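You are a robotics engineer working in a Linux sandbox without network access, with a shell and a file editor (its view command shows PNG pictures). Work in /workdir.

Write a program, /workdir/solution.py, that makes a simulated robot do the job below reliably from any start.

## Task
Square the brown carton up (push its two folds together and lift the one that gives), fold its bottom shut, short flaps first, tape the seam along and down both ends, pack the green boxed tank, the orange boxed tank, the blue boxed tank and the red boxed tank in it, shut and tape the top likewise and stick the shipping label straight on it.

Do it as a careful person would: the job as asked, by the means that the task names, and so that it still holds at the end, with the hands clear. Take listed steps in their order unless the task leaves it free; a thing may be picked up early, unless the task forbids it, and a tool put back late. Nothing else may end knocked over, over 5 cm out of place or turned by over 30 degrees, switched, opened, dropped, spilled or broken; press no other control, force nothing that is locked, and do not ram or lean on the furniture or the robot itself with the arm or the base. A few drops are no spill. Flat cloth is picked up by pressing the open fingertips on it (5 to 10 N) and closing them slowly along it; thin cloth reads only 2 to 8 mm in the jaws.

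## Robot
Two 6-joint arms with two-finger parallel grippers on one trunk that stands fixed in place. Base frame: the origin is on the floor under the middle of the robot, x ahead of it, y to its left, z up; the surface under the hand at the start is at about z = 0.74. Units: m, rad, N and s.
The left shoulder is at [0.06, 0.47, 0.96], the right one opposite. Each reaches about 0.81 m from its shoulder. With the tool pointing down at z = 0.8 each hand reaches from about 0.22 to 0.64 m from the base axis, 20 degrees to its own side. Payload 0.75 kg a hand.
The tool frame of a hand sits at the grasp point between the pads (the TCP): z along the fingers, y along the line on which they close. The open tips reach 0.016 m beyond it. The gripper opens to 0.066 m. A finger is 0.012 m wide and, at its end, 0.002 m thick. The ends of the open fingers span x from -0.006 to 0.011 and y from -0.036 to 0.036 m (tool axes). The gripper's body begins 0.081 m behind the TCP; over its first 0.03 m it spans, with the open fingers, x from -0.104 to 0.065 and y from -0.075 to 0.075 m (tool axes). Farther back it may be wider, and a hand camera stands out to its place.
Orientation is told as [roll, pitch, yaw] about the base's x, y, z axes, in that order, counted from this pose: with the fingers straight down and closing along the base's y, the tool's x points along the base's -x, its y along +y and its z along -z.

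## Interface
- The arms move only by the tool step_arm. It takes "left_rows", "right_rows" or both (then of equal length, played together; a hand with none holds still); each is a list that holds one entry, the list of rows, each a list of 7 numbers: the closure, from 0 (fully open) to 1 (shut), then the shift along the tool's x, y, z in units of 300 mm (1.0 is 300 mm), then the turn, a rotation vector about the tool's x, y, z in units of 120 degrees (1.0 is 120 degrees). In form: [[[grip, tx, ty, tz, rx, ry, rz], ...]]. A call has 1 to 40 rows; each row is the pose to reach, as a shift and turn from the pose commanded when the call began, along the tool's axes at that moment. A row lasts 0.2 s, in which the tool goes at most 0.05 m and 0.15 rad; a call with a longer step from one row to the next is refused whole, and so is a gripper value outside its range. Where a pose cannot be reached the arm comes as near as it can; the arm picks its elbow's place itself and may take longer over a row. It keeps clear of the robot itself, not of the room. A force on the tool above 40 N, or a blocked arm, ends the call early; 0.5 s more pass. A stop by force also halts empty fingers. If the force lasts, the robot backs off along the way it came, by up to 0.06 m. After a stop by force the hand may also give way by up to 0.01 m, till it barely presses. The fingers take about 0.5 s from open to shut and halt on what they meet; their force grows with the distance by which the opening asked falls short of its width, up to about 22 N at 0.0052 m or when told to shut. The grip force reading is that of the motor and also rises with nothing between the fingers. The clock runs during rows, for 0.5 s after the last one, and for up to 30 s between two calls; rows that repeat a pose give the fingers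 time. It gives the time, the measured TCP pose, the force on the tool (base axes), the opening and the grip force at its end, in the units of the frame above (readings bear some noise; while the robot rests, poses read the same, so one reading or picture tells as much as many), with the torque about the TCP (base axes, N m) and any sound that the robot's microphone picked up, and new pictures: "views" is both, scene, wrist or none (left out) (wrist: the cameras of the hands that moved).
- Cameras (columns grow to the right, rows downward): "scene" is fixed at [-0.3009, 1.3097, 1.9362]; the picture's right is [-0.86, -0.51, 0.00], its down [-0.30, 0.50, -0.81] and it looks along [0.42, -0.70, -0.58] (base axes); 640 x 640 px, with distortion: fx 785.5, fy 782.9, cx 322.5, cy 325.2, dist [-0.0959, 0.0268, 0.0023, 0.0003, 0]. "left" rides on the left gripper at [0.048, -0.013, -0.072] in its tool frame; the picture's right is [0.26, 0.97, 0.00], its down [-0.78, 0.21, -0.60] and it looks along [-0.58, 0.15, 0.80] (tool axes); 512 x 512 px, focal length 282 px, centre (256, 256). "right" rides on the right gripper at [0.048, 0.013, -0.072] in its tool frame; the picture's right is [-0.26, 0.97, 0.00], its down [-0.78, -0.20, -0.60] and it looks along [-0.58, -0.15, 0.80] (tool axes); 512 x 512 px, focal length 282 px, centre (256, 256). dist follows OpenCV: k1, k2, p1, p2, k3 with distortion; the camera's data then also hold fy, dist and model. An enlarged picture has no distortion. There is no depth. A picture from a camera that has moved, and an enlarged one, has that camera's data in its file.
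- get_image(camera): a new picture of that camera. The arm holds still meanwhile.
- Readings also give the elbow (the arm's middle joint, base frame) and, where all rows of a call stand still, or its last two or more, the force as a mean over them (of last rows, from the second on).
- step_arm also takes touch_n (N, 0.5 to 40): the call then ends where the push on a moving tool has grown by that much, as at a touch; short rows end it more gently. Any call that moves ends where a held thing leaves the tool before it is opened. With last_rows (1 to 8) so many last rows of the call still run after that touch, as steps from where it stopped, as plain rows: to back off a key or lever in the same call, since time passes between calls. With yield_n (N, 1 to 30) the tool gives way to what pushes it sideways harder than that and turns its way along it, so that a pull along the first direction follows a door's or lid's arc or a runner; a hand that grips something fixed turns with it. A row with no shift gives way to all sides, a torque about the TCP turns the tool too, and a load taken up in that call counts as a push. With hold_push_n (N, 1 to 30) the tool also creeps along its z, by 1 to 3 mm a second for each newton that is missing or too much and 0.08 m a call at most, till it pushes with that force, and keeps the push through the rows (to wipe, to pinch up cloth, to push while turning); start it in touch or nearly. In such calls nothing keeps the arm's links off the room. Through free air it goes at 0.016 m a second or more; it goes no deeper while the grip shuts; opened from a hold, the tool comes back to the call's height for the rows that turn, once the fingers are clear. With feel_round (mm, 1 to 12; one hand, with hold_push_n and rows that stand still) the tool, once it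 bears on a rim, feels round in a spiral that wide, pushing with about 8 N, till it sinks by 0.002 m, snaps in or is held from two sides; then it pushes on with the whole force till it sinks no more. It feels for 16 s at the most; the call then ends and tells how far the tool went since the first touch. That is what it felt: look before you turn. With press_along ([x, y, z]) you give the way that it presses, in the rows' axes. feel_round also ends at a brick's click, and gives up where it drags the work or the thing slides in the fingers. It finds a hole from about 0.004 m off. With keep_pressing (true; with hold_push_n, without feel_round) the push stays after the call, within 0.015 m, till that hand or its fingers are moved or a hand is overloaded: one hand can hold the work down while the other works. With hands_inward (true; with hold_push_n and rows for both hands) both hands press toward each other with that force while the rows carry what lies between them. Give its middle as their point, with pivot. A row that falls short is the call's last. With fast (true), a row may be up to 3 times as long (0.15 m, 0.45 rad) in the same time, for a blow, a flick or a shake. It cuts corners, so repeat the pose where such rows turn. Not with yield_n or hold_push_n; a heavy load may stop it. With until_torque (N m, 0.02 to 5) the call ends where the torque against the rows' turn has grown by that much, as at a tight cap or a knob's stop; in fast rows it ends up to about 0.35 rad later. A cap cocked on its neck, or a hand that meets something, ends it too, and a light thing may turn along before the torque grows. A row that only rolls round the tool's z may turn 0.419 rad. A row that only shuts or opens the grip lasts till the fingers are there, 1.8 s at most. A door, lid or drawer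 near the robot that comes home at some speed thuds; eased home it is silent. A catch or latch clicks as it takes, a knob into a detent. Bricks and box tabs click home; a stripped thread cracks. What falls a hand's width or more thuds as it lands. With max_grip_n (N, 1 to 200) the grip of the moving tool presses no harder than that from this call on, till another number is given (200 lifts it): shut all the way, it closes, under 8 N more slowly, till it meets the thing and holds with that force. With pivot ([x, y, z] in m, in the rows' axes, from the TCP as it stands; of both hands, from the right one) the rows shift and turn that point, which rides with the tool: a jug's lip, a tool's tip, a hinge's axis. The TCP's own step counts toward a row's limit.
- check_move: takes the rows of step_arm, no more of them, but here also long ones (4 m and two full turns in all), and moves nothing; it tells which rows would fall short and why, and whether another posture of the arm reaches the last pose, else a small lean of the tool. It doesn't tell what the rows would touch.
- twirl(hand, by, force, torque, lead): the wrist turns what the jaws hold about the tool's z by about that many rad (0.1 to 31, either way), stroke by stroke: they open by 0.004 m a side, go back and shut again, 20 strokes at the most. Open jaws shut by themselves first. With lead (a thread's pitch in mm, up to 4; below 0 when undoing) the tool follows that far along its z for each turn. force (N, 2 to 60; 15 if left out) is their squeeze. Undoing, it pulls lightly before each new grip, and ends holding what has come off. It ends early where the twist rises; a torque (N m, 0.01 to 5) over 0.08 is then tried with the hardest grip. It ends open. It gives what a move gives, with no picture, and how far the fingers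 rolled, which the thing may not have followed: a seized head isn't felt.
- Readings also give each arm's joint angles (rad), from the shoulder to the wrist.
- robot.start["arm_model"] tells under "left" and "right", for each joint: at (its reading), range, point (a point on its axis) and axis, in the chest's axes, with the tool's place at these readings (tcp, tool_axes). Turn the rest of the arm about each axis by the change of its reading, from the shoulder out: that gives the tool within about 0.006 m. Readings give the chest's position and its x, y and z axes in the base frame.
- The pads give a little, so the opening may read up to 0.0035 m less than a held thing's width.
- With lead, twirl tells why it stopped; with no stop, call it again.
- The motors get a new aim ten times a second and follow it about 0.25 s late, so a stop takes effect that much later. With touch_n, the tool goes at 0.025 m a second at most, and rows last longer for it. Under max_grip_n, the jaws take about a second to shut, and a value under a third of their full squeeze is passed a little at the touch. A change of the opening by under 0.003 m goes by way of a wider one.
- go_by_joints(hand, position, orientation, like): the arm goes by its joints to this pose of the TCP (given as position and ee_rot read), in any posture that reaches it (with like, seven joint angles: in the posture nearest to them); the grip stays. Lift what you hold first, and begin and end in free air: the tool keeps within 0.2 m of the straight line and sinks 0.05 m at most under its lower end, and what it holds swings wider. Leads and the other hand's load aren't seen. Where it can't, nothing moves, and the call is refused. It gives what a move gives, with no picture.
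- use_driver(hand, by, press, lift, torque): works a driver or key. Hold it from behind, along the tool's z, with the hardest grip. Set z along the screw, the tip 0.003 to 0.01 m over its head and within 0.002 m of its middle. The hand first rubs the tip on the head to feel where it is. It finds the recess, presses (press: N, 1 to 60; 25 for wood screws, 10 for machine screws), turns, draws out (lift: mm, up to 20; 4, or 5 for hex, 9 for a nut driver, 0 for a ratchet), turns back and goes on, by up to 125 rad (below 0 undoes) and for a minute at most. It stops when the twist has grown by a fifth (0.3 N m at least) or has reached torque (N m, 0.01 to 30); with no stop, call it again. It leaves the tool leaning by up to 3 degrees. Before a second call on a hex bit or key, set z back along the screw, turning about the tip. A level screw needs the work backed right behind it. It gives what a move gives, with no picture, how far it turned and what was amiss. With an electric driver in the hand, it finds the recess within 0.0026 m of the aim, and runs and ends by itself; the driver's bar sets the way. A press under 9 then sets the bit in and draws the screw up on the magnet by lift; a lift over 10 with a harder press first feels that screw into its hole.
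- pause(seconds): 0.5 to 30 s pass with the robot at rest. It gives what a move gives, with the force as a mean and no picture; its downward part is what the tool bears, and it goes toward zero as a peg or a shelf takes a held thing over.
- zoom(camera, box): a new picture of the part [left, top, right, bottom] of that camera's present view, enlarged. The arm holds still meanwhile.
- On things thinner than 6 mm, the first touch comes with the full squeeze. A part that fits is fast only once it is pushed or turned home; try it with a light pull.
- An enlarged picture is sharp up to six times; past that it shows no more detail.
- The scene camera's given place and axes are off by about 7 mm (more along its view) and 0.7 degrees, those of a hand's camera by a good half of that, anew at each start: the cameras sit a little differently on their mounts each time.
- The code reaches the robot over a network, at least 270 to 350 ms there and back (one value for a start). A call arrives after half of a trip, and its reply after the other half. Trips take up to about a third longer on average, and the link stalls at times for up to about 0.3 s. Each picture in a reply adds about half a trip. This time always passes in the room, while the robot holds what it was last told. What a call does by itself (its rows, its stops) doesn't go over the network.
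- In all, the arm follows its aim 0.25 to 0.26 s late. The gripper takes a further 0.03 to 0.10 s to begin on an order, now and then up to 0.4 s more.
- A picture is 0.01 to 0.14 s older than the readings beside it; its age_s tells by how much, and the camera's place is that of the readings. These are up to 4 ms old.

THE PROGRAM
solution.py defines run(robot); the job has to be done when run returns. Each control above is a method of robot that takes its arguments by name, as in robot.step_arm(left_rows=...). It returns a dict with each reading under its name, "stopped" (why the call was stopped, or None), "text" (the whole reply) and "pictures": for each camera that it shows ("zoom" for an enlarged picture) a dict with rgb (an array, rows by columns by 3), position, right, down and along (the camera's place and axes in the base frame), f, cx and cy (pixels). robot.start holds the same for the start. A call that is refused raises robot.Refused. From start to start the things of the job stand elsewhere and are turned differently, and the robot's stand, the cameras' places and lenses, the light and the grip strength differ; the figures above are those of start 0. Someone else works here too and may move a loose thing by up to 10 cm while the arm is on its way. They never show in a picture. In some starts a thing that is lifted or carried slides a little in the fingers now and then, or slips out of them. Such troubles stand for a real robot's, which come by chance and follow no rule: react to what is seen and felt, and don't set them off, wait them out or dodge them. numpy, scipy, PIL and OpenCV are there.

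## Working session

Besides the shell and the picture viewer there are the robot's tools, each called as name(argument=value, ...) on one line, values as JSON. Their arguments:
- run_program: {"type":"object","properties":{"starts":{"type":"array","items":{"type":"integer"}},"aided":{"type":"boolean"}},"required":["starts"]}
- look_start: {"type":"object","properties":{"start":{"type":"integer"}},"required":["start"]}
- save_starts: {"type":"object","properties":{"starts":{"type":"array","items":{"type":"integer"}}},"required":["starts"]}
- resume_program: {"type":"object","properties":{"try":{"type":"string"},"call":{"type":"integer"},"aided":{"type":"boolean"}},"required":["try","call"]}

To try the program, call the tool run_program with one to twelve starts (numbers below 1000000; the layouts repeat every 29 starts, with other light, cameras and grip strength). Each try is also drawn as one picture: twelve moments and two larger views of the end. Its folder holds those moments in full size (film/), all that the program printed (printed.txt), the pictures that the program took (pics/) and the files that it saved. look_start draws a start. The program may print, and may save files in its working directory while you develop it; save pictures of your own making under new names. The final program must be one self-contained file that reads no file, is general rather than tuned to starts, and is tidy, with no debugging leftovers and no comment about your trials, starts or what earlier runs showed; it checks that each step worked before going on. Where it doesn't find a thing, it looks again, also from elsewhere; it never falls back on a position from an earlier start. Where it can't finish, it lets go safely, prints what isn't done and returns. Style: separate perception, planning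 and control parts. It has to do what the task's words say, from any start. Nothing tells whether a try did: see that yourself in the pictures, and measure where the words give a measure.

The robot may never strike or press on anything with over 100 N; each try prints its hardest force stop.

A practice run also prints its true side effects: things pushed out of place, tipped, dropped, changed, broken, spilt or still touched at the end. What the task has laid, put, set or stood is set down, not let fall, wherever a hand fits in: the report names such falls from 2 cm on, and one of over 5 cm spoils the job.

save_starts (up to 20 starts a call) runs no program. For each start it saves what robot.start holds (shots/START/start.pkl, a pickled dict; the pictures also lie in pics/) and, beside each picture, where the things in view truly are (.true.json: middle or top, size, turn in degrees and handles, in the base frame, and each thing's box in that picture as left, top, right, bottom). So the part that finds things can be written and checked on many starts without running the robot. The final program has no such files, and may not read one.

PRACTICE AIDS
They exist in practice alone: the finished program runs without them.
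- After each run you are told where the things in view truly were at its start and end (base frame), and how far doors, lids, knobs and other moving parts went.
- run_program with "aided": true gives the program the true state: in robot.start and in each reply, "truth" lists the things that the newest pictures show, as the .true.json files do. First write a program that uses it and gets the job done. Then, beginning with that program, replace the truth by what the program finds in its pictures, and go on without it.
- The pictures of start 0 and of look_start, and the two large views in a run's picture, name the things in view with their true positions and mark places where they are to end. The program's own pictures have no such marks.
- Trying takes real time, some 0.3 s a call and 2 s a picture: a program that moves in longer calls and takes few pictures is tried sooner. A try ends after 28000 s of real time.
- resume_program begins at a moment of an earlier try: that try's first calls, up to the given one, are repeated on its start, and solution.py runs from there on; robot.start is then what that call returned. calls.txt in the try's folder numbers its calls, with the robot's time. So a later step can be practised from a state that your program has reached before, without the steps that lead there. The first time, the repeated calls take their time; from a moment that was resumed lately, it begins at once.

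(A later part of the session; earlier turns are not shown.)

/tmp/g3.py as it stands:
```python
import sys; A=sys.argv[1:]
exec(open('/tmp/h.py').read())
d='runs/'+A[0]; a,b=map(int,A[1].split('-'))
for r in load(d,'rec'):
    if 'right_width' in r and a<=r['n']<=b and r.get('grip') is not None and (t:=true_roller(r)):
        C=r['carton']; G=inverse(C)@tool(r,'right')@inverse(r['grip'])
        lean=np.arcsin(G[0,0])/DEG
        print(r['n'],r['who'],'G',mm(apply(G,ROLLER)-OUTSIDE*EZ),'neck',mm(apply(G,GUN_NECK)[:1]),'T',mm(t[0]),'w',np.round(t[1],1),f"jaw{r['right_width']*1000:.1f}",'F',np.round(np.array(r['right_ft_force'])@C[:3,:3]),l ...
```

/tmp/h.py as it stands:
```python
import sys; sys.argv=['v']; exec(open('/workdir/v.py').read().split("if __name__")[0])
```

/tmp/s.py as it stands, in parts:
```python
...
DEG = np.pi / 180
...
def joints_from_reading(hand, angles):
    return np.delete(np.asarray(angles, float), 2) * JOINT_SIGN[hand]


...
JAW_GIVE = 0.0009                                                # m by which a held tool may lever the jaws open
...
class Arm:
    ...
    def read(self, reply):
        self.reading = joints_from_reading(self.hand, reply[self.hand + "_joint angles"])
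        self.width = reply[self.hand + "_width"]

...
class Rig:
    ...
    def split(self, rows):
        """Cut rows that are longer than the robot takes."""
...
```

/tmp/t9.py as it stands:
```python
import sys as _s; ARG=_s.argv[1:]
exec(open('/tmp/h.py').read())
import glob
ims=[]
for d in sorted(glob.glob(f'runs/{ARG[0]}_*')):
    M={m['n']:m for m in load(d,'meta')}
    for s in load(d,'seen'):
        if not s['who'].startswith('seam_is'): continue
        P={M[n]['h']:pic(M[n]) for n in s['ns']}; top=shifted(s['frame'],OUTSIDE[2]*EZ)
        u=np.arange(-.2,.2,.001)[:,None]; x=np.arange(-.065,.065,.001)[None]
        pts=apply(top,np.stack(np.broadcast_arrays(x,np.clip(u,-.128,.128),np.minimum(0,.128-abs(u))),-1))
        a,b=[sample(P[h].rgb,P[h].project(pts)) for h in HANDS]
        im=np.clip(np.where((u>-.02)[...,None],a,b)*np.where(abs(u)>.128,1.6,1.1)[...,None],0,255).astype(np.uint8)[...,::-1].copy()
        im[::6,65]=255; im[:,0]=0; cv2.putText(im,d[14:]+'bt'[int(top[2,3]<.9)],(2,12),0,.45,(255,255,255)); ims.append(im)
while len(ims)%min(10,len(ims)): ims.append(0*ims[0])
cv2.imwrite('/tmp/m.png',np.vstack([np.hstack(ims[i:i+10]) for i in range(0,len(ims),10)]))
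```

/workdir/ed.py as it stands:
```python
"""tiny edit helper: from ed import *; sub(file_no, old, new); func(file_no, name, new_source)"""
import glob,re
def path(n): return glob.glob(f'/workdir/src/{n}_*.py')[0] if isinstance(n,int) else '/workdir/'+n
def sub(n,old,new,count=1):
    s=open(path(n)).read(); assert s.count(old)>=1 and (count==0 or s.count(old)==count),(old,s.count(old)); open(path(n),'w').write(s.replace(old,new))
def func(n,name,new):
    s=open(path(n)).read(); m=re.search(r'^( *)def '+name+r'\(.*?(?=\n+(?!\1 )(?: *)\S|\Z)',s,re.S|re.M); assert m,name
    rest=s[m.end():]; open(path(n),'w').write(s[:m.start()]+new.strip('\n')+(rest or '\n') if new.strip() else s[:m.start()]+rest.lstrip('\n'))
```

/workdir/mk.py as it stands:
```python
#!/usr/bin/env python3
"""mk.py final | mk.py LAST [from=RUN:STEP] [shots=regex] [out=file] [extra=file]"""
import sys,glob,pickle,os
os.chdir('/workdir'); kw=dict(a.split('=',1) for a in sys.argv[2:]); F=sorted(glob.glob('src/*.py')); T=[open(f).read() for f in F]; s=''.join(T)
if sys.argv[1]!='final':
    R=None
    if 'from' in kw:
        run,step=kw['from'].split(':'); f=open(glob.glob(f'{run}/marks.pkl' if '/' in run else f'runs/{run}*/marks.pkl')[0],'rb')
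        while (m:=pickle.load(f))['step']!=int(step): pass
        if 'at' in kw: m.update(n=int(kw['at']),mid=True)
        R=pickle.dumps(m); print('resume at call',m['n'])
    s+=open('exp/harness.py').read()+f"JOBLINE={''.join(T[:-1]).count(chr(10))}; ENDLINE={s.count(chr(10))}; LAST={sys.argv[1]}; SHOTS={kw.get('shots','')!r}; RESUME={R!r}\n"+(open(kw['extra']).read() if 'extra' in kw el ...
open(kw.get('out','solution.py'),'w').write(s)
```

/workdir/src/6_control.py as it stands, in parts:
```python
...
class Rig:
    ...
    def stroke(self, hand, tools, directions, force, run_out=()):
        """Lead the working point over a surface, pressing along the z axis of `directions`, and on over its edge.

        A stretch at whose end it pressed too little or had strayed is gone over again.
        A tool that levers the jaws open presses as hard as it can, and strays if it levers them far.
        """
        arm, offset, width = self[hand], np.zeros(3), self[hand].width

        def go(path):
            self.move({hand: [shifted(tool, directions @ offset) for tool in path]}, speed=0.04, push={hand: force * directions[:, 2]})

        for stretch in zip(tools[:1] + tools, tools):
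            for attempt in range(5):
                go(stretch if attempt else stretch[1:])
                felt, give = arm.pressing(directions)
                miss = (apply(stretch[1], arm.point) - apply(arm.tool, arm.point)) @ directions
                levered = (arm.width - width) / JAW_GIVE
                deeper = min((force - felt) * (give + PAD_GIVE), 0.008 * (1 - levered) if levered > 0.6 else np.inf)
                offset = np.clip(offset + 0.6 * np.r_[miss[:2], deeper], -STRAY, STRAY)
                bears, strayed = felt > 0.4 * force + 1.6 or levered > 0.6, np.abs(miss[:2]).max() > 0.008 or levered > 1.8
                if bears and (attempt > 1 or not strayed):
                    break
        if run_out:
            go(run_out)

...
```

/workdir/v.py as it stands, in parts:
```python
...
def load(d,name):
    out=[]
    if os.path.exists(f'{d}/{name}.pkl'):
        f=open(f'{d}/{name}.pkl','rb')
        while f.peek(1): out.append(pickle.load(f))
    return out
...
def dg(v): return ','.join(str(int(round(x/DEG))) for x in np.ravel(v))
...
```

```bash
cd /workdir; cat /tmp/c7.py; cat exp/harness.py | cut -c1-260; sed -n 1,27p src/6_control.py
```

```text
exec(open('/tmp/h.py').read())
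for d in sorted(glob.glob('runs/06[0123]*')):
    R0=load(d,'rec')
    for r,nx in zip(R0,R0[1:]): r['truth']=nx.get('truth') if nx['call']=='zoom' else r.get('truth')
    R=[r for r in R0 if 'left_width' in r and r['who'].startswith('run_tape')]
    if not R or not os.path.exists(d+'/felt.txt'): continue
    g=np.median([r['right_grasp_force'] for r in R])
    if g>25.5 or d.endswith('68'): continue
    F=[l.strip().split(',') for l in open(d+'/felt.txt')]; lines=sorted({f[0] for f in F})
    for nm,l in(('A',lines[0]),('E',lines[-1])):
        rs=[r for r in R if r['who'].endswith(l)]; fs=[f for f in F if f[0]==l]; o=[]; k=0
        for r,nx in zip(rs,rs[1:]+[{'n':0}]):
            if nm=='A' and nx['n']!=r['n']+1: o.append('||'); continue
            if k>=len(fs): break
            t=true_roller(r); o.append(f"{fs[k][1]}/{1000*r['right_width']-21.8:.1f}/{mm(t[0][0]) if t else ''}{'r'*str(r.get('heard')).count('rip')}{'S'*str(r.get('heard')).count('snap')}"); k+=1
            if nx['n']!=r['n']+1: o.append('||')
        print(d[5:8],d[14:],round(g),nm,*o[:16])

# ---------------- development harness ----------------
import pickle,time,traceback,sys
np.set_printoptions(precision=4,suppress=True,linewidth=200)
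LOG=open('log.txt','w'); META=open('meta.pkl','wb'); MARKS=open('marks.pkl','wb'); SEEN=open('seen.pkl','wb'); CAMS=open('cams.pkl','wb')
def log(*a): print(re.sub(' +',' ',' '.join(map(str,a))).replace('[ ','['),file=LOG,flush=True)
def mm(v): return np.round(np.asarray(v)*1000).astype(int)
def caller():
    f=sys._getframe(1)
    while f and not(JOBLINE<f.f_lineno<ENDLINE and f.f_code.co_name not in('travel','look','park','roll','lead','press','<listcomp>')): f=f.f_back
    return f'{f.f_code.co_name}:{f.f_lineno-JOBLINE}' if f else '?'
class Rec:
    def __init__(s,robot,n=0): s._r=robot; s.start=robot.start; s.Refused=robot.Refused; s.n=n; s.f=open('rec.pkl','wb'); s.bench=None; s.last=robot.start; s.busy=False
    def __getattr__(s,name):
        def call(**k):
            s.n+=1; r=s.last=getattr(s._r,name)(**k); who=caller()
            d={a:b for a,b in r.items() if a!='pictures'}; d.update(n=s.n,call=name,args=k,wall=time.time(),who=who,zero={h:a.zero for h,a in s.bench.rig.arms.items()},carton=s.bench.places.get('carton'),grip=s.bench.rig['right'].grip)
            pickle.dump(d,s.f); s.f.flush()
            if name=='step_arm' and SHOTS and re.match(SHOTS,who) and 'LOCAL' not in globals():
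                im=s.zoom(camera='scene',box=[235,225,475,465])['pictures']['zoom']['rgb']; pickle.dump(dict(n=s.n-1,who=who,rgb=cv2.resize(im,(400,400),interpolation=cv2.INTER_AREA)),CAMS); CAMS.flush()
            return r
        return call
_picture=Rig.picture
def picture(s,h):
    p=_picture(s,h); a=s[h]; p.n=s.robot.n
    pickle.dump(dict(n=p.n,who=caller(),h=h,reading=a.reading,width=a.width,beside=p.beside,truth=s.robot.last.get('truth'),f=p.focal,cx=p.centre[0]+.5,cy=p.centre[1]+.5,png=cv2.imencode('.png',p.raw)[1],cal=dict(zero=a.zero,mount=a.mount,gain=a.gain)),META); 
Rig.picture=picture
_let_go=let_go
def let_go(b): e=sys.exc_info()[1]; log('SETBACK',b.rig.robot.n,str(e)[:70],*[f'{f.name}:{f.lineno-JOBLINE}' for f in traceback.extract_tb(e.__traceback__) if JOBLINE<f.lineno<ENDLINE][1:]); _let_go(b)
_pressing=Arm.pressing; FELT=open('felt.txt','w')
def pressing(s,d):
    r=_pressing(s,d); print(caller().split(':')[-1],f'{r[0]:.1f}',*mm((apply(s.goal,s.point)-apply(s.tool,s.point))@d),sep=',',file=FELT,flush=True); return r
Arm.pressing=pressing
_locate=locate
def locate(model,near,pictures,*a,**k):
    s=_locate(model,near,pictures,*a,**k)
    pickle.dump(dict(who=caller(),ns=[p.n for p in pictures],name=model.__qualname__.split('.')[0],parts=model(s.form),near=near,frame=s.frame,form=s.form,support=s.support,count=s.count,args={a:b for a,b in k.items() if a!='context'}),SEEN); SEEN.flush(); ret
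def run(robot):
    st=pickle.loads(RESUME) if RESUME else None
    rec=Rec(robot,st['n'] if st else 0); bench=rec.bench=Bench(rec); first=0
    if st:
        first=st['step']; vars(bench).update(st['bench'])
        for h,a in bench.rig.arms.items():
            vars(a).update(st['arms'][h])
            if st.get('mid'): a.read(robot.start); a.aim=a.q; a.unsure=True; a.command=forward(h,a.reading)
    for k in range(first,LAST+2):
        m=dict(n=rec.n,step=k,bench={a:b for a,b in vars(bench).items() if a!='rig'},arms={h:vars(a) for h,a in bench.rig.arms.items()})
        if 'LOCAL' in globals(): m['sim']=robot.save()
        pickle.dump(m,MARKS); MARKS.flush(); log('STEP',k,'call',rec.n,*['edge',mm(bench.edge)]*(k==1))
        if k>LAST or k>=len(STEPS): break
        try: STEPS[k][1](bench)
        except Exception as e:
            tb=e.__traceback__
            while tb.tb_next: tb=tb.tb_next
            V=tb.tb_frame.f_locals
            if 'after' in V: log('q',(V['q']/DEG).round(),(V['after']/DEG).round(),mm(V['spare']))
            log('FAIL',rec.n,repr(e)[:200],*[f'{f.name}:{f.lineno-JOBLINE*(f.lineno>JOBLINE)}' for f in traceback.extract_tb(e.__traceback__)[1:]]); break


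# ======================================================================
# Control: the arms
# ======================================================================

STIFFNESS = np.array([62, 240, 210, 78, 37, 12.0])               # N m / rad
SAG_STIFFNESS = np.array([43, 380, 330, 60, 150, 30])            # the same, against the arm's own weight
FRICTION_PLAY = np.array([0.003, 0.011, 0.009, 0.001, 0.0, 0.003])  # rad by which friction holds a joint back
TORQUE_NOISE = np.array([0.25, 2.5, 1.8, 0.1, 0.06, 0.04])       # N m that friction may hide
LINK_MASSES = ((1, 0.79, (0.02, 0, 0.2)), (2, 0.73, (0, 0, 0.186)), (5, 0.72, (-0.008, 0, 0.1)))
PAD_GIVE = 0.0005                                                # m / N by which a held tool gives in the jaws
JAW_GIVE = 0.0009                                                # m by which a held tool may lever the jaws open
STRAY = np.array([0.008, 0.012, 0.025])                          # m by which a stroke is corrected at most
ROW_TIME, ROW_SHIFT, ROW_TURN, ROW_JOINT, CALL_ROWS = 0.2, 0.0495, 0.148, 0.3, 40


class Trouble(Exception):
    """A step can't be done."""


def joint_torques(frames, point, force, last=5):
    """Joint torques caused by a force at a point of link `last`."""
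    torques = np.zeros(6)
    for j in range(last + 1):
        torques[j] = np.cross(point - frames[j][:3, 3], force) @ (frames[j][:3, :3] @ JOINT_AXIS[j])
    return torques
```

```bash
cd /workdir; cat > /tmp/g4.py <<'E'
import sys; A=sys.argv[1:]
exec(open('/tmp/h.py').read())
import itertools
for run in A:
  for d in sorted(glob.glob(f'runs/{run}*')):
    F=[l.strip().split(',') for l in open(d+'/felt.txt')]; lines=sorted({f[0] for f in F})
    for l,g in itertools.groupby(F,key=lambda f:f[0]):
        if l in lines[1:3]: print(d[14:],'BC'[lines.index(l)-1],*[f'{f[1]}/{f[2]}' for f in g][:16])
E
python3 /tmp/g4.py 068; python3 - <<'E'
exec(open('/tmp/h.py').read())
for r in load('runs/068_start89','rec'):
    if 'right_width' in r and (441<=r['n']<=462): print(r['n'],dg(joints_from_reading('right',r['right_joint angles'])),end=' | ')
E
```

```text
88 B 4.7/3 4.0/3 6.6/-1 4.4/2
88 C 2.2/6 6.9/-1 6.4/-3 4.1/-2 8.0/-5 6.9/-3
88 B 3.1/5 5.6/2 4.9/1 6.6/-1 6.2/0
88 C 1.5/4 7.7/0 1.8/0 6.9/-5 9.5/-5 4.7/-1 5.2/-2
89 B 4.6/2 4.6/0 6.0/-1 7.5/-6
89 C 7.7/-2 3.7/0 5.0/-2 6.1/-4 6.0/-4 8.5/-5
89 B 3.3/3 5.4/1 4.8/0 3.0/-2 8.5/-6 -0.3/-2 0.8/-11 5.5/-13
89 C 0.7/6 3.3/-1 -1.0/-5 3.2/-12 15.3/-9 11.3/0 -3.9/3 0.1/-7 1.9/-10 5.3/-12 -0.6/-5 1.9/3 -1.1/5 -3.3/4 1.3/4 1.3/4
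89 B 4.4/2 3.7/0 5.3/-3 4.4/-4 10.5/-6
89 C -1.2/6 6.3/-4 5.8/-7 5.4/-8 6.0/-10 12.9/-11 5.1/-4
90 B 4.2/2 5.8/0 4.5/0 5.8/-3
90 C 2.9/1 8.9/-2 6.3/-1 5.2/0 6.1/-2 6.4/-2
90 B 1.7/5 7.2/-1 5.3/0 6.1/-2 6.9/-3
90 C -0.1/2 6.4/-3 6.7/-5 3.8/-3 12.1/-6 2.3/0 7.7/-5 2.9/-2 5.0/-4
91 B 4.0/1 7.1/-3 4.9/0 5.7/-1 3.2/-4 7.3/-7
91 C 5.9/-2 3.2/-1 6.4/-3 5.8/-3 3.1/-3 10.6/-7 5.6/-3
91 B 2.7/4 7.3/-3 4.4/2 5.7/-1 3.8/-4 8.1/-6
91 C 1.9/3 5.7/1 4.0/-3 8.1/-6 2.8/-4 9.3/-7 9.4/-6 4.0/-1
93 B 4.3/2 5.2/1 7.0/-1 4.1/0
93 C 3.4/2 7.0/-2 5.0/-2 8.3/-3 5.2/-2 7.3/-3
93 B 3.7/2 7.8/-3 4.8/-1 6.5/-2 6.9/-3
93 C 3.5/2 8.2/-1 7.5/-3 0.4/2 6.5/-5 5.3/-5 7.8/-6
94 B 5.4/2 4.4/2 3.7/2 6.4/-1 5.4/0
94 C 2.0/5 8.2/-3 4.6/-3 6.1/-3 7.3/-3 5.5/-2
94 B 2.2/4 6.9/-2 2.6/-1 5.1/-2 6.6/-4 8.3/-6
94 C 1.8/4 6.1/0 2.3/-2 6.1/-7 6.9/-8 8.8/-5 7.3/-4
96 B 4.2/1 4.3/0 5.5/-1 6.8/-4
96 C 5.0/1 5.2/-1 5.5/-2 7.1/-3 4.5/-2
96 B 3.2/3 6.9/0 5.2/1 6.2/0 9.3/-4
96 C 4.3/1 6.4/-1 3.3/-1 8.3/-4 8.8/-2 2.8/0 3.2/-2 6.8/-5
98 B 2.7/2 6.7/-2 5.5/-1 5.1/-2 7.8/-6
98 C 4.4/0 3.2/-2 8.5/-4 6.6/-3 7.6/-5 5.5/-3
98 B 3.7/1 5.7/-2 4.6/-2 8.1/-5 2.5/-2 8.0/-9
98 C 0.7/1 4.9/-5 4.1/-8 8.0/-9 9.6/-9 5.5/-5
99 B 4.4/1 3.9/1 5.4/-2 6.8/-3 6.5/-2
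99 C 7.0/1 4.1/1 5.0/0 7.0/-3 6.1/-1
99 B 5.2/1 4.1/1 6.3/-1 5.0/0
99 C 3.2/3 5.3/1 10.7/-3 6.6/1 0.2/3 4.3/-3 5.9/-5
441 36,4,107,20,11,-32 | 442 36,5,107,21,10,-33 | 443 39,4,109,-11,9,1 | 444 45,4,109,-45,11,36 | 445 45,4,110,-52,10,43 | 446 51,3,110,-60,15,53 | 447 50,4,109,-68,14,62 | 448 50,3,111,-74,14,67 | 449 50,3,111,-74,14,67 | 450 50,3,111,-74,14,67 | 451 50,3,111,-74,14,67 | 452 50,3,108,-46,15,40 | 453 50,5,107,-53,15,47 | 454 50,5,108,-56,15,50 | 455 51,5,109,-68,15,61 | 456 51,3,111,-71,14,66 | 457 57,3,109,-66,21,62 | 458 57,5,107,-59,21,55 | 459 56,6,107,-66,19,61 | 460 57,5,109,-72,20,67 | 461 57,5,109,-73,20,69 | 462 63,7,108,-73,25,71 | 
```

```bash
cd /workdir; cat > /tmp/g5.py <<'E'
import sys; A=sys.argv[1:]
exec(open('/tmp/h.py').read())
import itertools
for run in A:
  for d in sorted(glob.glob(f'runs/{run}*')):
    if not os.path.exists(d+'/felt.txt'): continue
    F=[l.strip().split(',') for l in open(d+'/felt.txt')]; lines=sorted({f[0] for f in F})
    if len(lines)<4: continue
    R=[r for r in load(d,'rec') if 'right_width' in r]
    G=[list(g) for l,g in itertools.groupby(R,key=lambda r:r['who']) if l=='run_tape:'+lines[2]]
    FF=[list(g) for l,g in itertools.groupby(F,key=lambda f:f[0]) if l==lines[2]]
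    for g,f in zip(G,FF):
        r=g[1]; dip=np.arcsin(-r['grip'][2,2])/DEG
        fz=[x['right_ft_force'][2] for x in g[:len(f)]]
        print(run,d[14:],f'dip{dip:.0f}',dg(joints_from_reading('right',r['right_joint angles'])[3:5]),'n',len(f),*[f'{a[1]}/{b:.0f}/{a[4]}' for a,b in zip(f,fz)][:9])
E
python3 /tmp/g5.py 068 064 063 062 | cut -c1-150
```

```text
068 88 dip59 -24,26 n 6 2.2/-4/-1 6.9/11/5 6.4/4/5 4.1/3/4 8.0/6/7 6.9/3/4
068 88 dip59 -53,16 n 7 1.5/-2/-5 7.7/7/3 1.8/3/0 6.9/7/6 9.5/6/5 4.7/2/0 5.2/3/2
068 89 dip59 -35,34 n 6 7.7/1/3 3.7/1/0 5.0/4/4 6.1/4/6 6.0/5/5 8.5/4/6
068 89 dip59 -53,15 n 25 0.7/-3/-3 3.3/10/5 -1.0/10/9 3.2/15/20 15.3/10/21 11.3/-0/6 -3.9/1/-3 0.1/8/12 1.9/13/18
068 89 dip59 -44,16 n 7 -1.2/-2/0 6.3/13/12 5.8/11/12 5.4/10/13 6.0/11/13 12.9/11/13 5.1/3/2
068 90 dip59 -30,32 n 6 2.9/1/1 8.9/10/5 6.3/2/1 5.2/2/1 6.1/2/2 6.4/2/2
068 90 dip59 -47,21 n 9 -0.1/-3/-3 6.4/10/7 6.7/7/7 3.8/6/6 12.1/8/9 2.3/2/0 7.7/5/5 2.9/2/2 5.0/4/6
068 91 dip59 -37,32 n 7 5.9/1/-1 3.2/2/1 6.4/4/5 5.8/4/4 3.1/4/5 10.6/6/10 5.6/2/0
068 91 dip59 -48,15 n 8 1.9/-3/-3 5.7/8/3 4.0/5/4 8.1/7/7 2.8/5/4 9.3/8/9 9.4/3/4 4.0/2/-3
068 93 dip59 -23,27 n 6 3.4/1/1 7.0/10/6 5.0/3/3 8.3/5/6 5.2/2/2 7.3/2/2
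068 93 dip59 -33,20 n 7 3.5/4/0 8.2/9/4 7.5/3/1 0.4/2/-2 6.5/6/6 5.3/5/6 7.8/6/6
068 94 dip59 -23,28 n 6 2.0/-4/-1 8.2/12/6 4.6/3/1 6.1/2/5 7.3/3/4 5.5/2/1
068 94 dip59 -42,21 n 7 1.8/-3/-5 6.1/7/1 2.3/4/2 6.1/7/8 6.9/7/8 8.8/6/6 7.3/4/2
068 96 dip59 -35,33 n 5 5.0/-1/-1 5.2/4/1 5.5/3/3 7.1/3/3 4.5/2/0
068 96 dip59 -50,24 n 8 4.3/0/-2 6.4/4/1 3.3/3/0 8.3/6/4 8.8/4/0 2.8/1/-4 3.2/2/1 6.8/4/5
068 98 dip59 -38,27 n 6 4.4/-0/1 3.2/4/4 8.5/6/9 6.6/4/4 7.6/4/3 5.5/2/1
068 98 dip59 -47,15 n 6 0.7/0/-1 4.9/11/9 4.1/8/11 8.0/10/13 9.6/9/10 5.5/5/4
068 99 dip59 -32,31 n 5 7.0/1/0 4.1/2/-3 5.0/3/2 7.0/4/3 6.1/1/2
068 99 dip59 -41,17 n 7 3.2/-1/-2 5.3/8/3 10.7/7/4 6.6/1/-4 0.2/0/-5 4.3/3/4 5.9/5/6
064 63 dip59 -28,26 n 5 5.3/1/-1 4.2/2/1 7.3/4/5 4.9/3/2 7.0/2/4
064 63 dip59 -44,19 n 7 -0.2/-4/0 7.2/13/10 9.0/6/8 7.2/4/4 6.8/3/2 3.4/2/1 5.5/4/4
064 66 dip59 -15,26 n 6 2.9/-4/-1 6.1/6/4 6.3/4/4 7.1/3/3 6.1/3/2 4.2/3/2
064 66 dip59 -45,16 n 7 0.3/-4/-3 6.0/10/6 8.5/7/6 4.0/4/2 9.3/4/5 3.1/2/0 5.9/4/4
064 68 dip59 -30,36 n 5 4.5/5/1 5.9/4/4 5.3/3/4 5.1/3/5 8.4/5/5
064 68 dip59 -37,19 n 7 3.1/3/0 9.1/10/5 8.7/3/0 2.4/1/-4 5.4/4/2 9.0/4/3 5.3/1/-2
064 71 dip59 -37,33 n 6 4.8/2/0 3.7/3/3 9.4/6/7 4.6/2/1 6.1/3/4 8.1/4/3
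064 71 dip59 -53,16 n 8 4.0/-2/-2 4.1/6/2 0.5/5/5 1.8/8/15 17.4/12/20 7.4/2/2 7.3/2/0 5.4/2/-3
064 72 dip59 -27,27 n 5 4.5/0/7 8.4/6/10 5.0/4/5 7.0/5/7 5.5/4/4
064 72 dip59 -44,16 n 6 2.3/-0/1 7.5/9/6 7.6/4/4 5.1/3/1 5.8/4/3 7.1/4/3
064 73 dip59 -33,31 n 5 5.5/0/-2 5.0/3/0 5.3/3/2 8.7/4/5 5.1/1/0
064 73 dip59 -36,19 n 7 0.5/3/-1 7.0/12/9 9.6/6/6 9.7/3/2 0.9/-0/-3 6.7/5/4 6.8/3/3
064 75 dip59 -33,32 n 6 5.4/1/0 4.9/3/1 4.6/2/2 8.7/5/5 6.3/1/0 4.0/1/0
064 75 dip59 -53,22 n 8 5.2/1/1 3.0/4/2 12.5/7/6 3.2/1/-4 7.2/3/0 6.9/2/-1 1.7/0/-3 5.6/5/4
064 76 dip59 -35,33 n 5 4.3/-0/1 4.4/4/4 6.0/5/7 10.3/5/7 7.1/1/-1
064 76 dip59 -50,25 n 6 5.5/2/-2 4.7/2/-2 3.8/3/1 8.7/5/4 5.4/2/0 7.7/4/0
064 87 dip59 -34,36 n 5 4.5/5/2 7.2/4/4 6.2/3/2 6.7/2/2 6.4/1/0
063 44 dip59 -33,31 n 6 7.5/0/0 4.4/1/-2 5.9/2/1 3.9/2/1 5.3/4/5 6.4/4/7
063 44 dip59 -53,19 n 6 7.0/2/-2 2.4/1/-3 4.9/5/3 5.0/6/6 7.9/6/7 11.3/5/4
063 46 dip59 -30,33 n 6 5.1/0/0 4.0/2/1 4.9/5/5 6.6/5/7 8.7/4/6 5.5/2/2
063 46 dip59 -49,14 n 8 1.2/-2/-3 8.2/10/6 3.3/5/1 9.2/5/6 10.3/2/0 2.0/-0/-6 5.1/3/0 6.0/4/1
063 58 dip59 -25,25 n 6 3.6/-2/0 7.0/10/4 6.4/3/3 6.4/4/1 8.2/2/1 5.3/0/-2
063 58 dip59 -41,18 n 7 2.7/-1/-2 9.0/9/3 6.9/2/-3 5.2/0/-3 -0.6/1/-3 10.1/7/8 7.4/4/2
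063 62 dip59 -21,25 n 7 1.9/-3/1 7.7/10/7 5.9/4/3 3.8/4/4 6.5/6/8 7.4/5/6 6.2/4/4
063 62 dip59 -37,19 n 8 3.7/3/-1 7.4/9/2 2.7/3/1 10.0/7/6 5.5/2/-2 1.6/2/0 6.3/6/5 8.4/6/4
063 63 dip59 -19,29 n 6 3.1/-3/0 7.8/10/5 4.1/3/2 6.6/6/6 6.1/4/5 7.8/3/5
063 64 dip59 -19,28 n 7 3.9/-1/0 7.1/8/3 5.1/2/2 3.8/4/3 7.5/5/8 7.3/4/4 6.0/2/3
063 64 dip59 -31,21 n 7 2.7/3/-1 5.6/9/4 7.5/4/5 7.2/5/2 1.8/3/1 4.7/6/6 8.3/6/8
063 68 dip59 -29,35 n 5 6.0/6/3 4.8/3/4 5.4/5/6 8.5/6/6 5.1/3/2
063 68 dip59 -43,24 n 6 4.5/4/1 5.0/6/4 9.5/5/4 2.9/2/0 7.9/5/4 7.4/2/1
063 68 dip59 -45,24 n 7 4.8/5/3 4.9/5/5 3.7/6/6 2.5/7/10 8.9/10/15 7.2/8/10 7.4/4/6
063 68 dip59 -41,24 n 6 5.0/4/0 2.6/4/2 5.9/7/8 6.6/6/7 10.7/6/6 4.9/-0/-1
063 70 dip59 -18,24 n 7 1.5/-3/-1 7.2/11/8 2.8/0/6 6.1/7/12 7.9/8/12 8.2/6/7 5.9/4/4
063 70 dip59 -41,16 n 6 1.7/-1/-2 5.0/9/5 5.8/7/7 7.7/7/7 5.8/7/4 8.2/4/4
062 42 dip59 -37,31 n 6 5.2/-1/-2 2.4/1/-1 6.4/4/6 5.5/5/5 6.8/5/6 7.4/3/5
062 42 dip59 -42,20 n 7 3.2/3/-2 8.2/9/3 5.5/1/0 6.5/2/0 7.7/2/-1 3.9/-1/-3 6.5/2/0
062 46 dip59 -31,29 n 6 5.3/0/-2 4.5/1/-2 2.9/3/2 8.1/4/6 5.2/3/3 5.5/3/5
062 59 dip59 -21,26 n 6 2.8/-4/-1 6.5/9/5 4.4/4/4 5.0/5/6 11.2/6/8 4.5/0/-1
062 59 dip59 -66,15 n 9 0.8/-2/-4 9.2/9/4 5.8/3/-1 -1.2/4/0 10.9/7/11 9.3/6/2 2.2/1/-3 6.8/4/4 7.8/4/2
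062 60 dip59 -25,30 n 6 3.7/0/0 6.4/10/3 4.8/5/4 4.7/3/5 6.3/5/8 7.6/6/7
062 60 dip59 -44,24 n 8 4.2/2/-3 3.9/4/1 8.5/5/4 2.9/2/0 9.7/6/5 3.5/2/-1 5.1/3/2 5.0/5/3
062 65 dip59 -26,26 n 6 3.8/-3/0 6.3/8/4 6.0/5/2 5.5/4/4 7.2/3/3 7.2/2/2
062 65 dip59 -41,20 n 6 3.0/1/-2 5.7/8/3 4.5/5/3 6.2/5/5 7.8/4/4 5.5/3/1
062 67 dip59 -25,27 n 6 1.2/-4/-2 7.9/11/8 5.6/5/3 4.8/4/4 7.2/4/7 7.6/4/4
062 67 dip59 -34,23 n 7 1.6/2/-2 7.9/9/4 5.7/3/2 3.5/3/1 9.1/5/5 7.4/3/1 4.8/1/-2
062 69 dip59 -33,33 n 6 4.1/4/1 3.9/3/3 5.7/6/7 6.3/5/7 7.2/5/6 6.9/2/4
062 69 dip59 -51,22 n 7 5.0/4/-1 4.0/4/1 3.3/5/4 6.1/6/8 8.9/6/7 2.8/3/3 9.8/5/6
062 74 dip59 -23,29 n 6 3.3/0/1 9.2/9/6 4.8/1/0 4.1/2/2 7.5/5/6 7.7/3/4
062 74 dip59 -40,18 n 7 3.4/-1/-1 6.8/8/3 7.7/4/2 4.4/3/-1 10.0/5/2 2.3/1/-4 6.5/2/3
```

```bash
cd /workdir; cat > /tmp/e.py <<'E'
from ed import *
sub(6,'''                levered = (arm.width - width) / JAW_GIVE
''','''                felt, levered = max(felt, force + (miss[2] - FRICTION_LAG) / give), (arm.width - width) / JAW_GIVE
''')
sub(6,'''STRAY = np.array''','''FRICTION_LAG = 0.01                                              # m by which friction holds a tool back at most
STRAY = np.array''')
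E
PYTHONPATH=. python3 /tmp/e.py; ./lint.py; python3 - <<'E'
exec(open('/tmp/h.py').read())
import itertools
for run in ('064','068'):
  for d in sorted(glob.glob(f'runs/{run}*')):
    F=[l.strip().split(',') for l in open(d+'/felt.txt')]; lines=sorted({f[0] for f in F})
    print(d[14:],*[('A' if l==lines[0] else 'E')+' '+' '.join(f'{f[1]}/{f[4]}' for f in g) for l,g in itertools.groupby(F,key=lambda f:f[0]) if l in (lines[0],lines[-1])],sep=' | ')
E
```

```text
unused: set()
search unused {'merit'}
2172 lines; longest 149 ; over 140: 6
63 | A 4.5/-2 4.8/-3 4.4/-4 3.8/-5 | E 3.8/-6 3.7/-6 3.8/-7 3.7/-7 | A 4.7/-3 3.7/-7 3.6/-9 3.2/-10 | E 4.1/-4 3.4/-7 3.6/-9 3.8/-9 3.6/-10
66 | A 4.5/-1 4.4/-2 4.3/-2 4.2/-3 | E 4.5/-2 4.3/-2 4.3/-3 4.4/-3 | A 5.3/3 4.1/-2 4.5/-2 4.3/-3 | E 3.9/-6 4.4/-5 4.3/-5 4.4/-5
68 | A 5.1/0 4.0/-5 4.1/-6 3.8/-7 | E 3.7/-5 3.0/-9 2.0/-12 1.4/-13 | A 4.7/-3 4.1/-6 4.0/-7 3.5/-8 | E 3.5/-8 2.6/-13 1.3/-17 0.5/-23 0.4/-26 -0.1/-26 0.1/-28 0.3/-27 0.5/-28 0.5/-30 0.5/-29 -0.1/-29
71 | A 5.0/0 4.6/-3 4.1/-4 4.3/-3 | E 4.4/-3 3.8/-4 4.0/-4 3.9/-4 | A 4.8/-1 4.0/-5 4.1/-4 4.1/-6 | E 4.2/-3 3.9/-6 3.7/-7 3.4/-10
72 | A 4.9/2 4.5/-3 4.2/-4 3.7/-5 | E 4.1/-4 3.6/-6 3.5/-7 2.7/-9 | A 4.9/-1 3.9/-6 3.8/-6 4.0/-5 | E 4.1/-4 4.2/-6 3.9/-8 3.7/-11
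73 | A 5.4/2 3.9/-3 4.6/-1 4.1/-3 | E 4.3/-2 4.3/-2 4.4/-3 4.0/-3 | A 5.2/1 4.4/-3 4.4/-3 4.2/-4 | E 4.2/-1 4.9/0 4.4/-3 4.3/-4
75 | A 4.9/0 4.5/-3 4.2/-4 4.2/-3 | E 4.5/-1 4.2/-2 4.5/-2 4.1/-4 | A 4.9/0 4.4/-3 4.3/-4 4.4/-3 | E 4.3/-3 4.0/-4 4.3/-2 4.8/-3 4.5/-6
76 | A 5.0/-1 4.4/-4 4.3/-4 4.1/-4 | E 4.7/0 4.0/-2 4.2/-1 4.1/-2 | A 5.2/-2 4.2/-5 4.3/-6 4.2/-5 | E 3.9/-4 4.1/-3 4.6/-3 4.5/-4
87 | A 5.1/0 4.4/-4 4.4/-4 3.9/-4 | E 4.5/0 3.9/-4 3.6/-5 3.1/-6
88 | A 4.9/1 4.5/-2 4.5/-3 4.2/-4 | E 4.5/-2 4.0/-3 4.4/-2 4.4/-3 | A 5.5/3 4.1/-3 4.6/-3 4.3/-3 | E 3.6/-7 4.7/-4 3.9/-6 4.2/-5
89 | A 5.4/4 4.3/-2 4.6/-1 4.3/-3 | E 4.4/-1 4.3/-3 3.9/-4 4.0/-3 | A 4.7/1 4.5/-1 4.8/-2 4.0/-4 | E -0.9/-35 0.7/-23 1.9/-19 2.1/-19 2.0/-19 2.8/-17 3.5/-16 3.7/-15 4.5/-13 4.8/-12 4.2/-14 5.0/-11 4.8/-13 4.5/-14 | A 5.6/7 4.8/2 4.3/0 4.4/0 | E 3.7/-8 4.0/-6 4.5/-6 4.1/-8
90 | A 5.3/1 3.6/-6 3.8/-6 3.8/-6 | E 3.4/-9 2.5/-12 1.4/-16 1.4/-19 | A 4.6/-3 3.7/-8 3.6/-8 3.7/-8 | E 4.0/-5 3.6/-10 2.5/-14 2.1/-19
91 | A 4.8/-2 4.5/-5 4.1/-6 3.9/-5 | E 4.1/-3 4.1/-4 4.1/-4 4.0/-4 | A 4.4/-4 4.1/-7 3.9/-7 3.7/-7 | E 3.9/-6 3.7/-6 3.5/-8 3.8/-10 2.9/-12
93 | A 5.4/3 4.0/-1 4.6/0 4.2/-2 | E 3.7/-4 4.0/-2 4.3/-2 4.5/-1 | A 5.0/2 5.1/0 4.2/-2 4.1/-3 | E 4.3/-3 4.5/-3 4.0/-4 4.3/-3 4.7/-3
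94 | A 5.0/0 4.6/-2 3.8/-4 4.0/-4 | E 3.7/-6 3.3/-8 3.3/-8 3.2/-7 | A 4.6/-2 4.2/-3 4.3/-4 4.3/-3 | E 3.7/-6 4.1/-7 3.5/-8 3.0/-12
96 | A 5.1/1 4.7/-2 4.1/-4 4.1/-3 | E 4.0/-3 4.2/-2 4.0/-2 4.3/-2 | A 5.0/1 4.8/-2 3.7/-5 4.4/-3 | E 4.2/-4 4.7/-3 4.4/-4 4.7/-6
98 | A 5.0/1 4.6/-1 4.6/-2 4.1/-4 | E 4.2/0 4.3/0 4.3/-2 4.3/-3 | A 5.3/4 3.9/-1 4.8/0 4.1/-2 | E 4.5/-2 4.2/-4 4.3/-4 4.4/-5
99 | A 4.6/-1 4.5/-3 4.2/-5 4.0/-5 | E 4.2/-3 4.1/-3 4.4/-3 4.3/-4 | A 5.2/1 4.6/-3 4.2/-4 4.1/-5 | E 4.1/-5 4.4/-5 4.0/-6 4.0/-6
```

```bash
cd /workdir; python3 /tmp/t9.py 064; grep -n -A22 "^def untaped_spots" src/3_perception.py; python3 /tmp/g3.py 064_start68 486-506
```

```text
245:def untaped_spots(top, pictures):
246-    """How many spots along the seam and down its ends look no more colourful than the card beside them."""
247-    spots = [((0, y, 0), EZ) for y in np.linspace(-0.11, 0.11, 12)]
248-    spots += [((0, side * OUTSIDE[1], z), side * EY) for side in (-1, 1) for z in (-0.014, -0.026, -0.038)]
249-    count = 0
250-    for place, normal in spots:
251-        points, contrasts = apply(top, place + np.outer([-0.011, 0.011, -0.05, 0.05], EX)), []
252-        for picture in pictures:
253-            pixels = picture.project(points)
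254-            if unit(picture.camera[:3, 3] - points[0]) @ top[:3, :3] @ normal > 0.3 and sample(picture.clear, pixels).min() > 0.9:
255-                contrasts.append(sample(picture.hsv[1], pixels) @ (0.5, 0.5, -0.5, -0.5))
256-        count += max(contrasts, default=1) < 0.08
257-    return count
258-
259-
260-# ======================================================================
261-# Perception: calibration of the arms and their cameras
262-# ======================================================================
263-
264-def whitener(information, noise):
265-    """The matrix that scales the error of a sighting, to which so much noise is added, to unit size."""
266-    covariance = np.linalg.inv(information + 1e-2 * np.eye(6)) + np.diag(np.repeat(noise, 3) ** 2)
267-    return np.linalg.inv(np.linalg.cholesky(covariance))
486 run_tape:441 G -7,120,6 neck 16 T 4,122,11 w [-0.6  3.   0.4] jaw21.8 F [-6. -5.  2.] 10 t1024.8 rip 
487 run_tape:443 G -11,141,-12 neck 14 T 0,145,-12 w [-0.6  3.  -0.5] jaw21.8 F [ -8. -10.  -3.] 15 t1028.7  
488 run_tape:444 G -14,124,-14 neck 14 T -14,143,-32 w [ 0.1 -0.4 -7.7] jaw23.6 F [ 7. 13. -7.] 2 t1029.9 rip 
489 run_tape:444 G -9,123,-9 neck 20 T -7,143,-28 w [ 0.1 -0.4 -7.6] jaw23.6 F [-8. -6. -2.] 1 t1031.1  
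490 run_tape:444 G -6,124,-8 neck 24 T -6,144,-27 w [ 0.2 -0.9 -7.6] jaw23.6 F [-8. -8. -2.] 1 t1032.1  
491 run_tape:444 G -7,124,-23 neck 24 T -8,145,-42 w [ 0.2 -1.1 -8.2] jaw23.6 F [-8. -8. -2.] 2 t1033.3  
492 run_tape:444 G -6,125,-24 neck 26 T -7,145,-42 w [ 0.2 -0.9 -7.7] jaw23.6 F [ 3.  3. -3.] 3 t1034.8  
493 run_tape:444 G -7,130,-23 neck 26 T -5,150,-42 w [ 0.1 -0.6 -8. ] jaw23.6 F [ 3.  3. -5.] 3 t1036.2  
494 run_tape:444 G -12,129,-50 neck 23 T -11,151,-70 w [ 0.1 -0.7 -8.2] jaw23.6 F [ 8. 10. -8.] 2 t1037.4  
495 run_tape:444 G -8,130,-45 neck 25 T -8,151,-63 w [ 0.2 -0.8 -7.9] jaw23.6 F [ 8.  9. -8.] 3 t1038.9  
496 run_tape:444 G -7,129,-43 neck 26 T -8,150,-62 w [ 0.2 -1.  -7.8] jaw23.6 F [ 9. 11. -8.] 3 t1040.3  
497 run_tape:444 G -8,127,-55 neck 25 T -7,150,-74 w [ 0.1 -0.7 -8.3] jaw23.6 F [ 9. 10. -9.] 1 t1041.3  
498 run_tape:444 G -7,128,-54 neck 26 T -8,148,-71 w [ 0.2 -1.1 -7.4] jaw23.6 F [ 7.  7. -7.] 3 t1042.8  
499 run_tape:444 G -8,127,-51 neck 27 T -8,150,-69 w [ 0.1 -0.7 -7.9] jaw23.6 F [ 7.  8. -6.] 2 t1044.0  
500 run_tape:445 G -10,160,-55 neck 12 T -5,188,-48 w [-0.2  0.9 -7.5] jaw23.4 F [ 5.  6. -1.] 19 t1048.7  
501 run_tape:446 G -7,237,-59 neck 16 T 7,252,-59 w [-0.7  3.9 -3.8] jaw22.4 F [-7. -7. -5.] 16 t1052.7 snap 
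502 run_tape:447 G -7,236,-58 neck 16 T 6,253,-59 w [-0.7  3.5 -4.2] jaw22.4 F [-6. -7. -4.] 0 t1054.1  
503 put_gun_back:387 G -6,237,-58 neck 16 T 8,253,-59 w [-0.7  3.9 -3.8] jaw22.4 F [-7. -7. -5.] 0 t1058.5  
```

View /tmp/m.png

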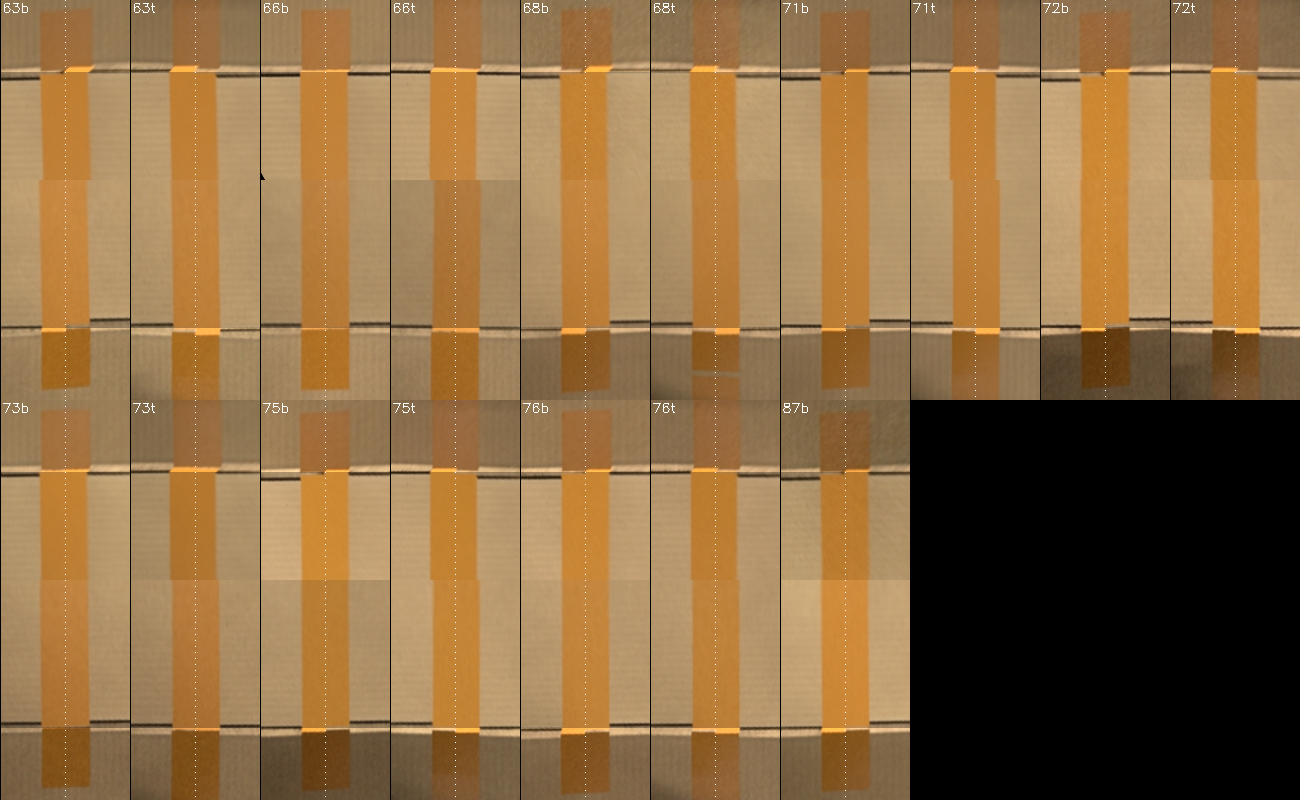

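```bash
cd /workdir; ./mk.py 8; cp -r src old/src_069
```

```text
(no output)
```

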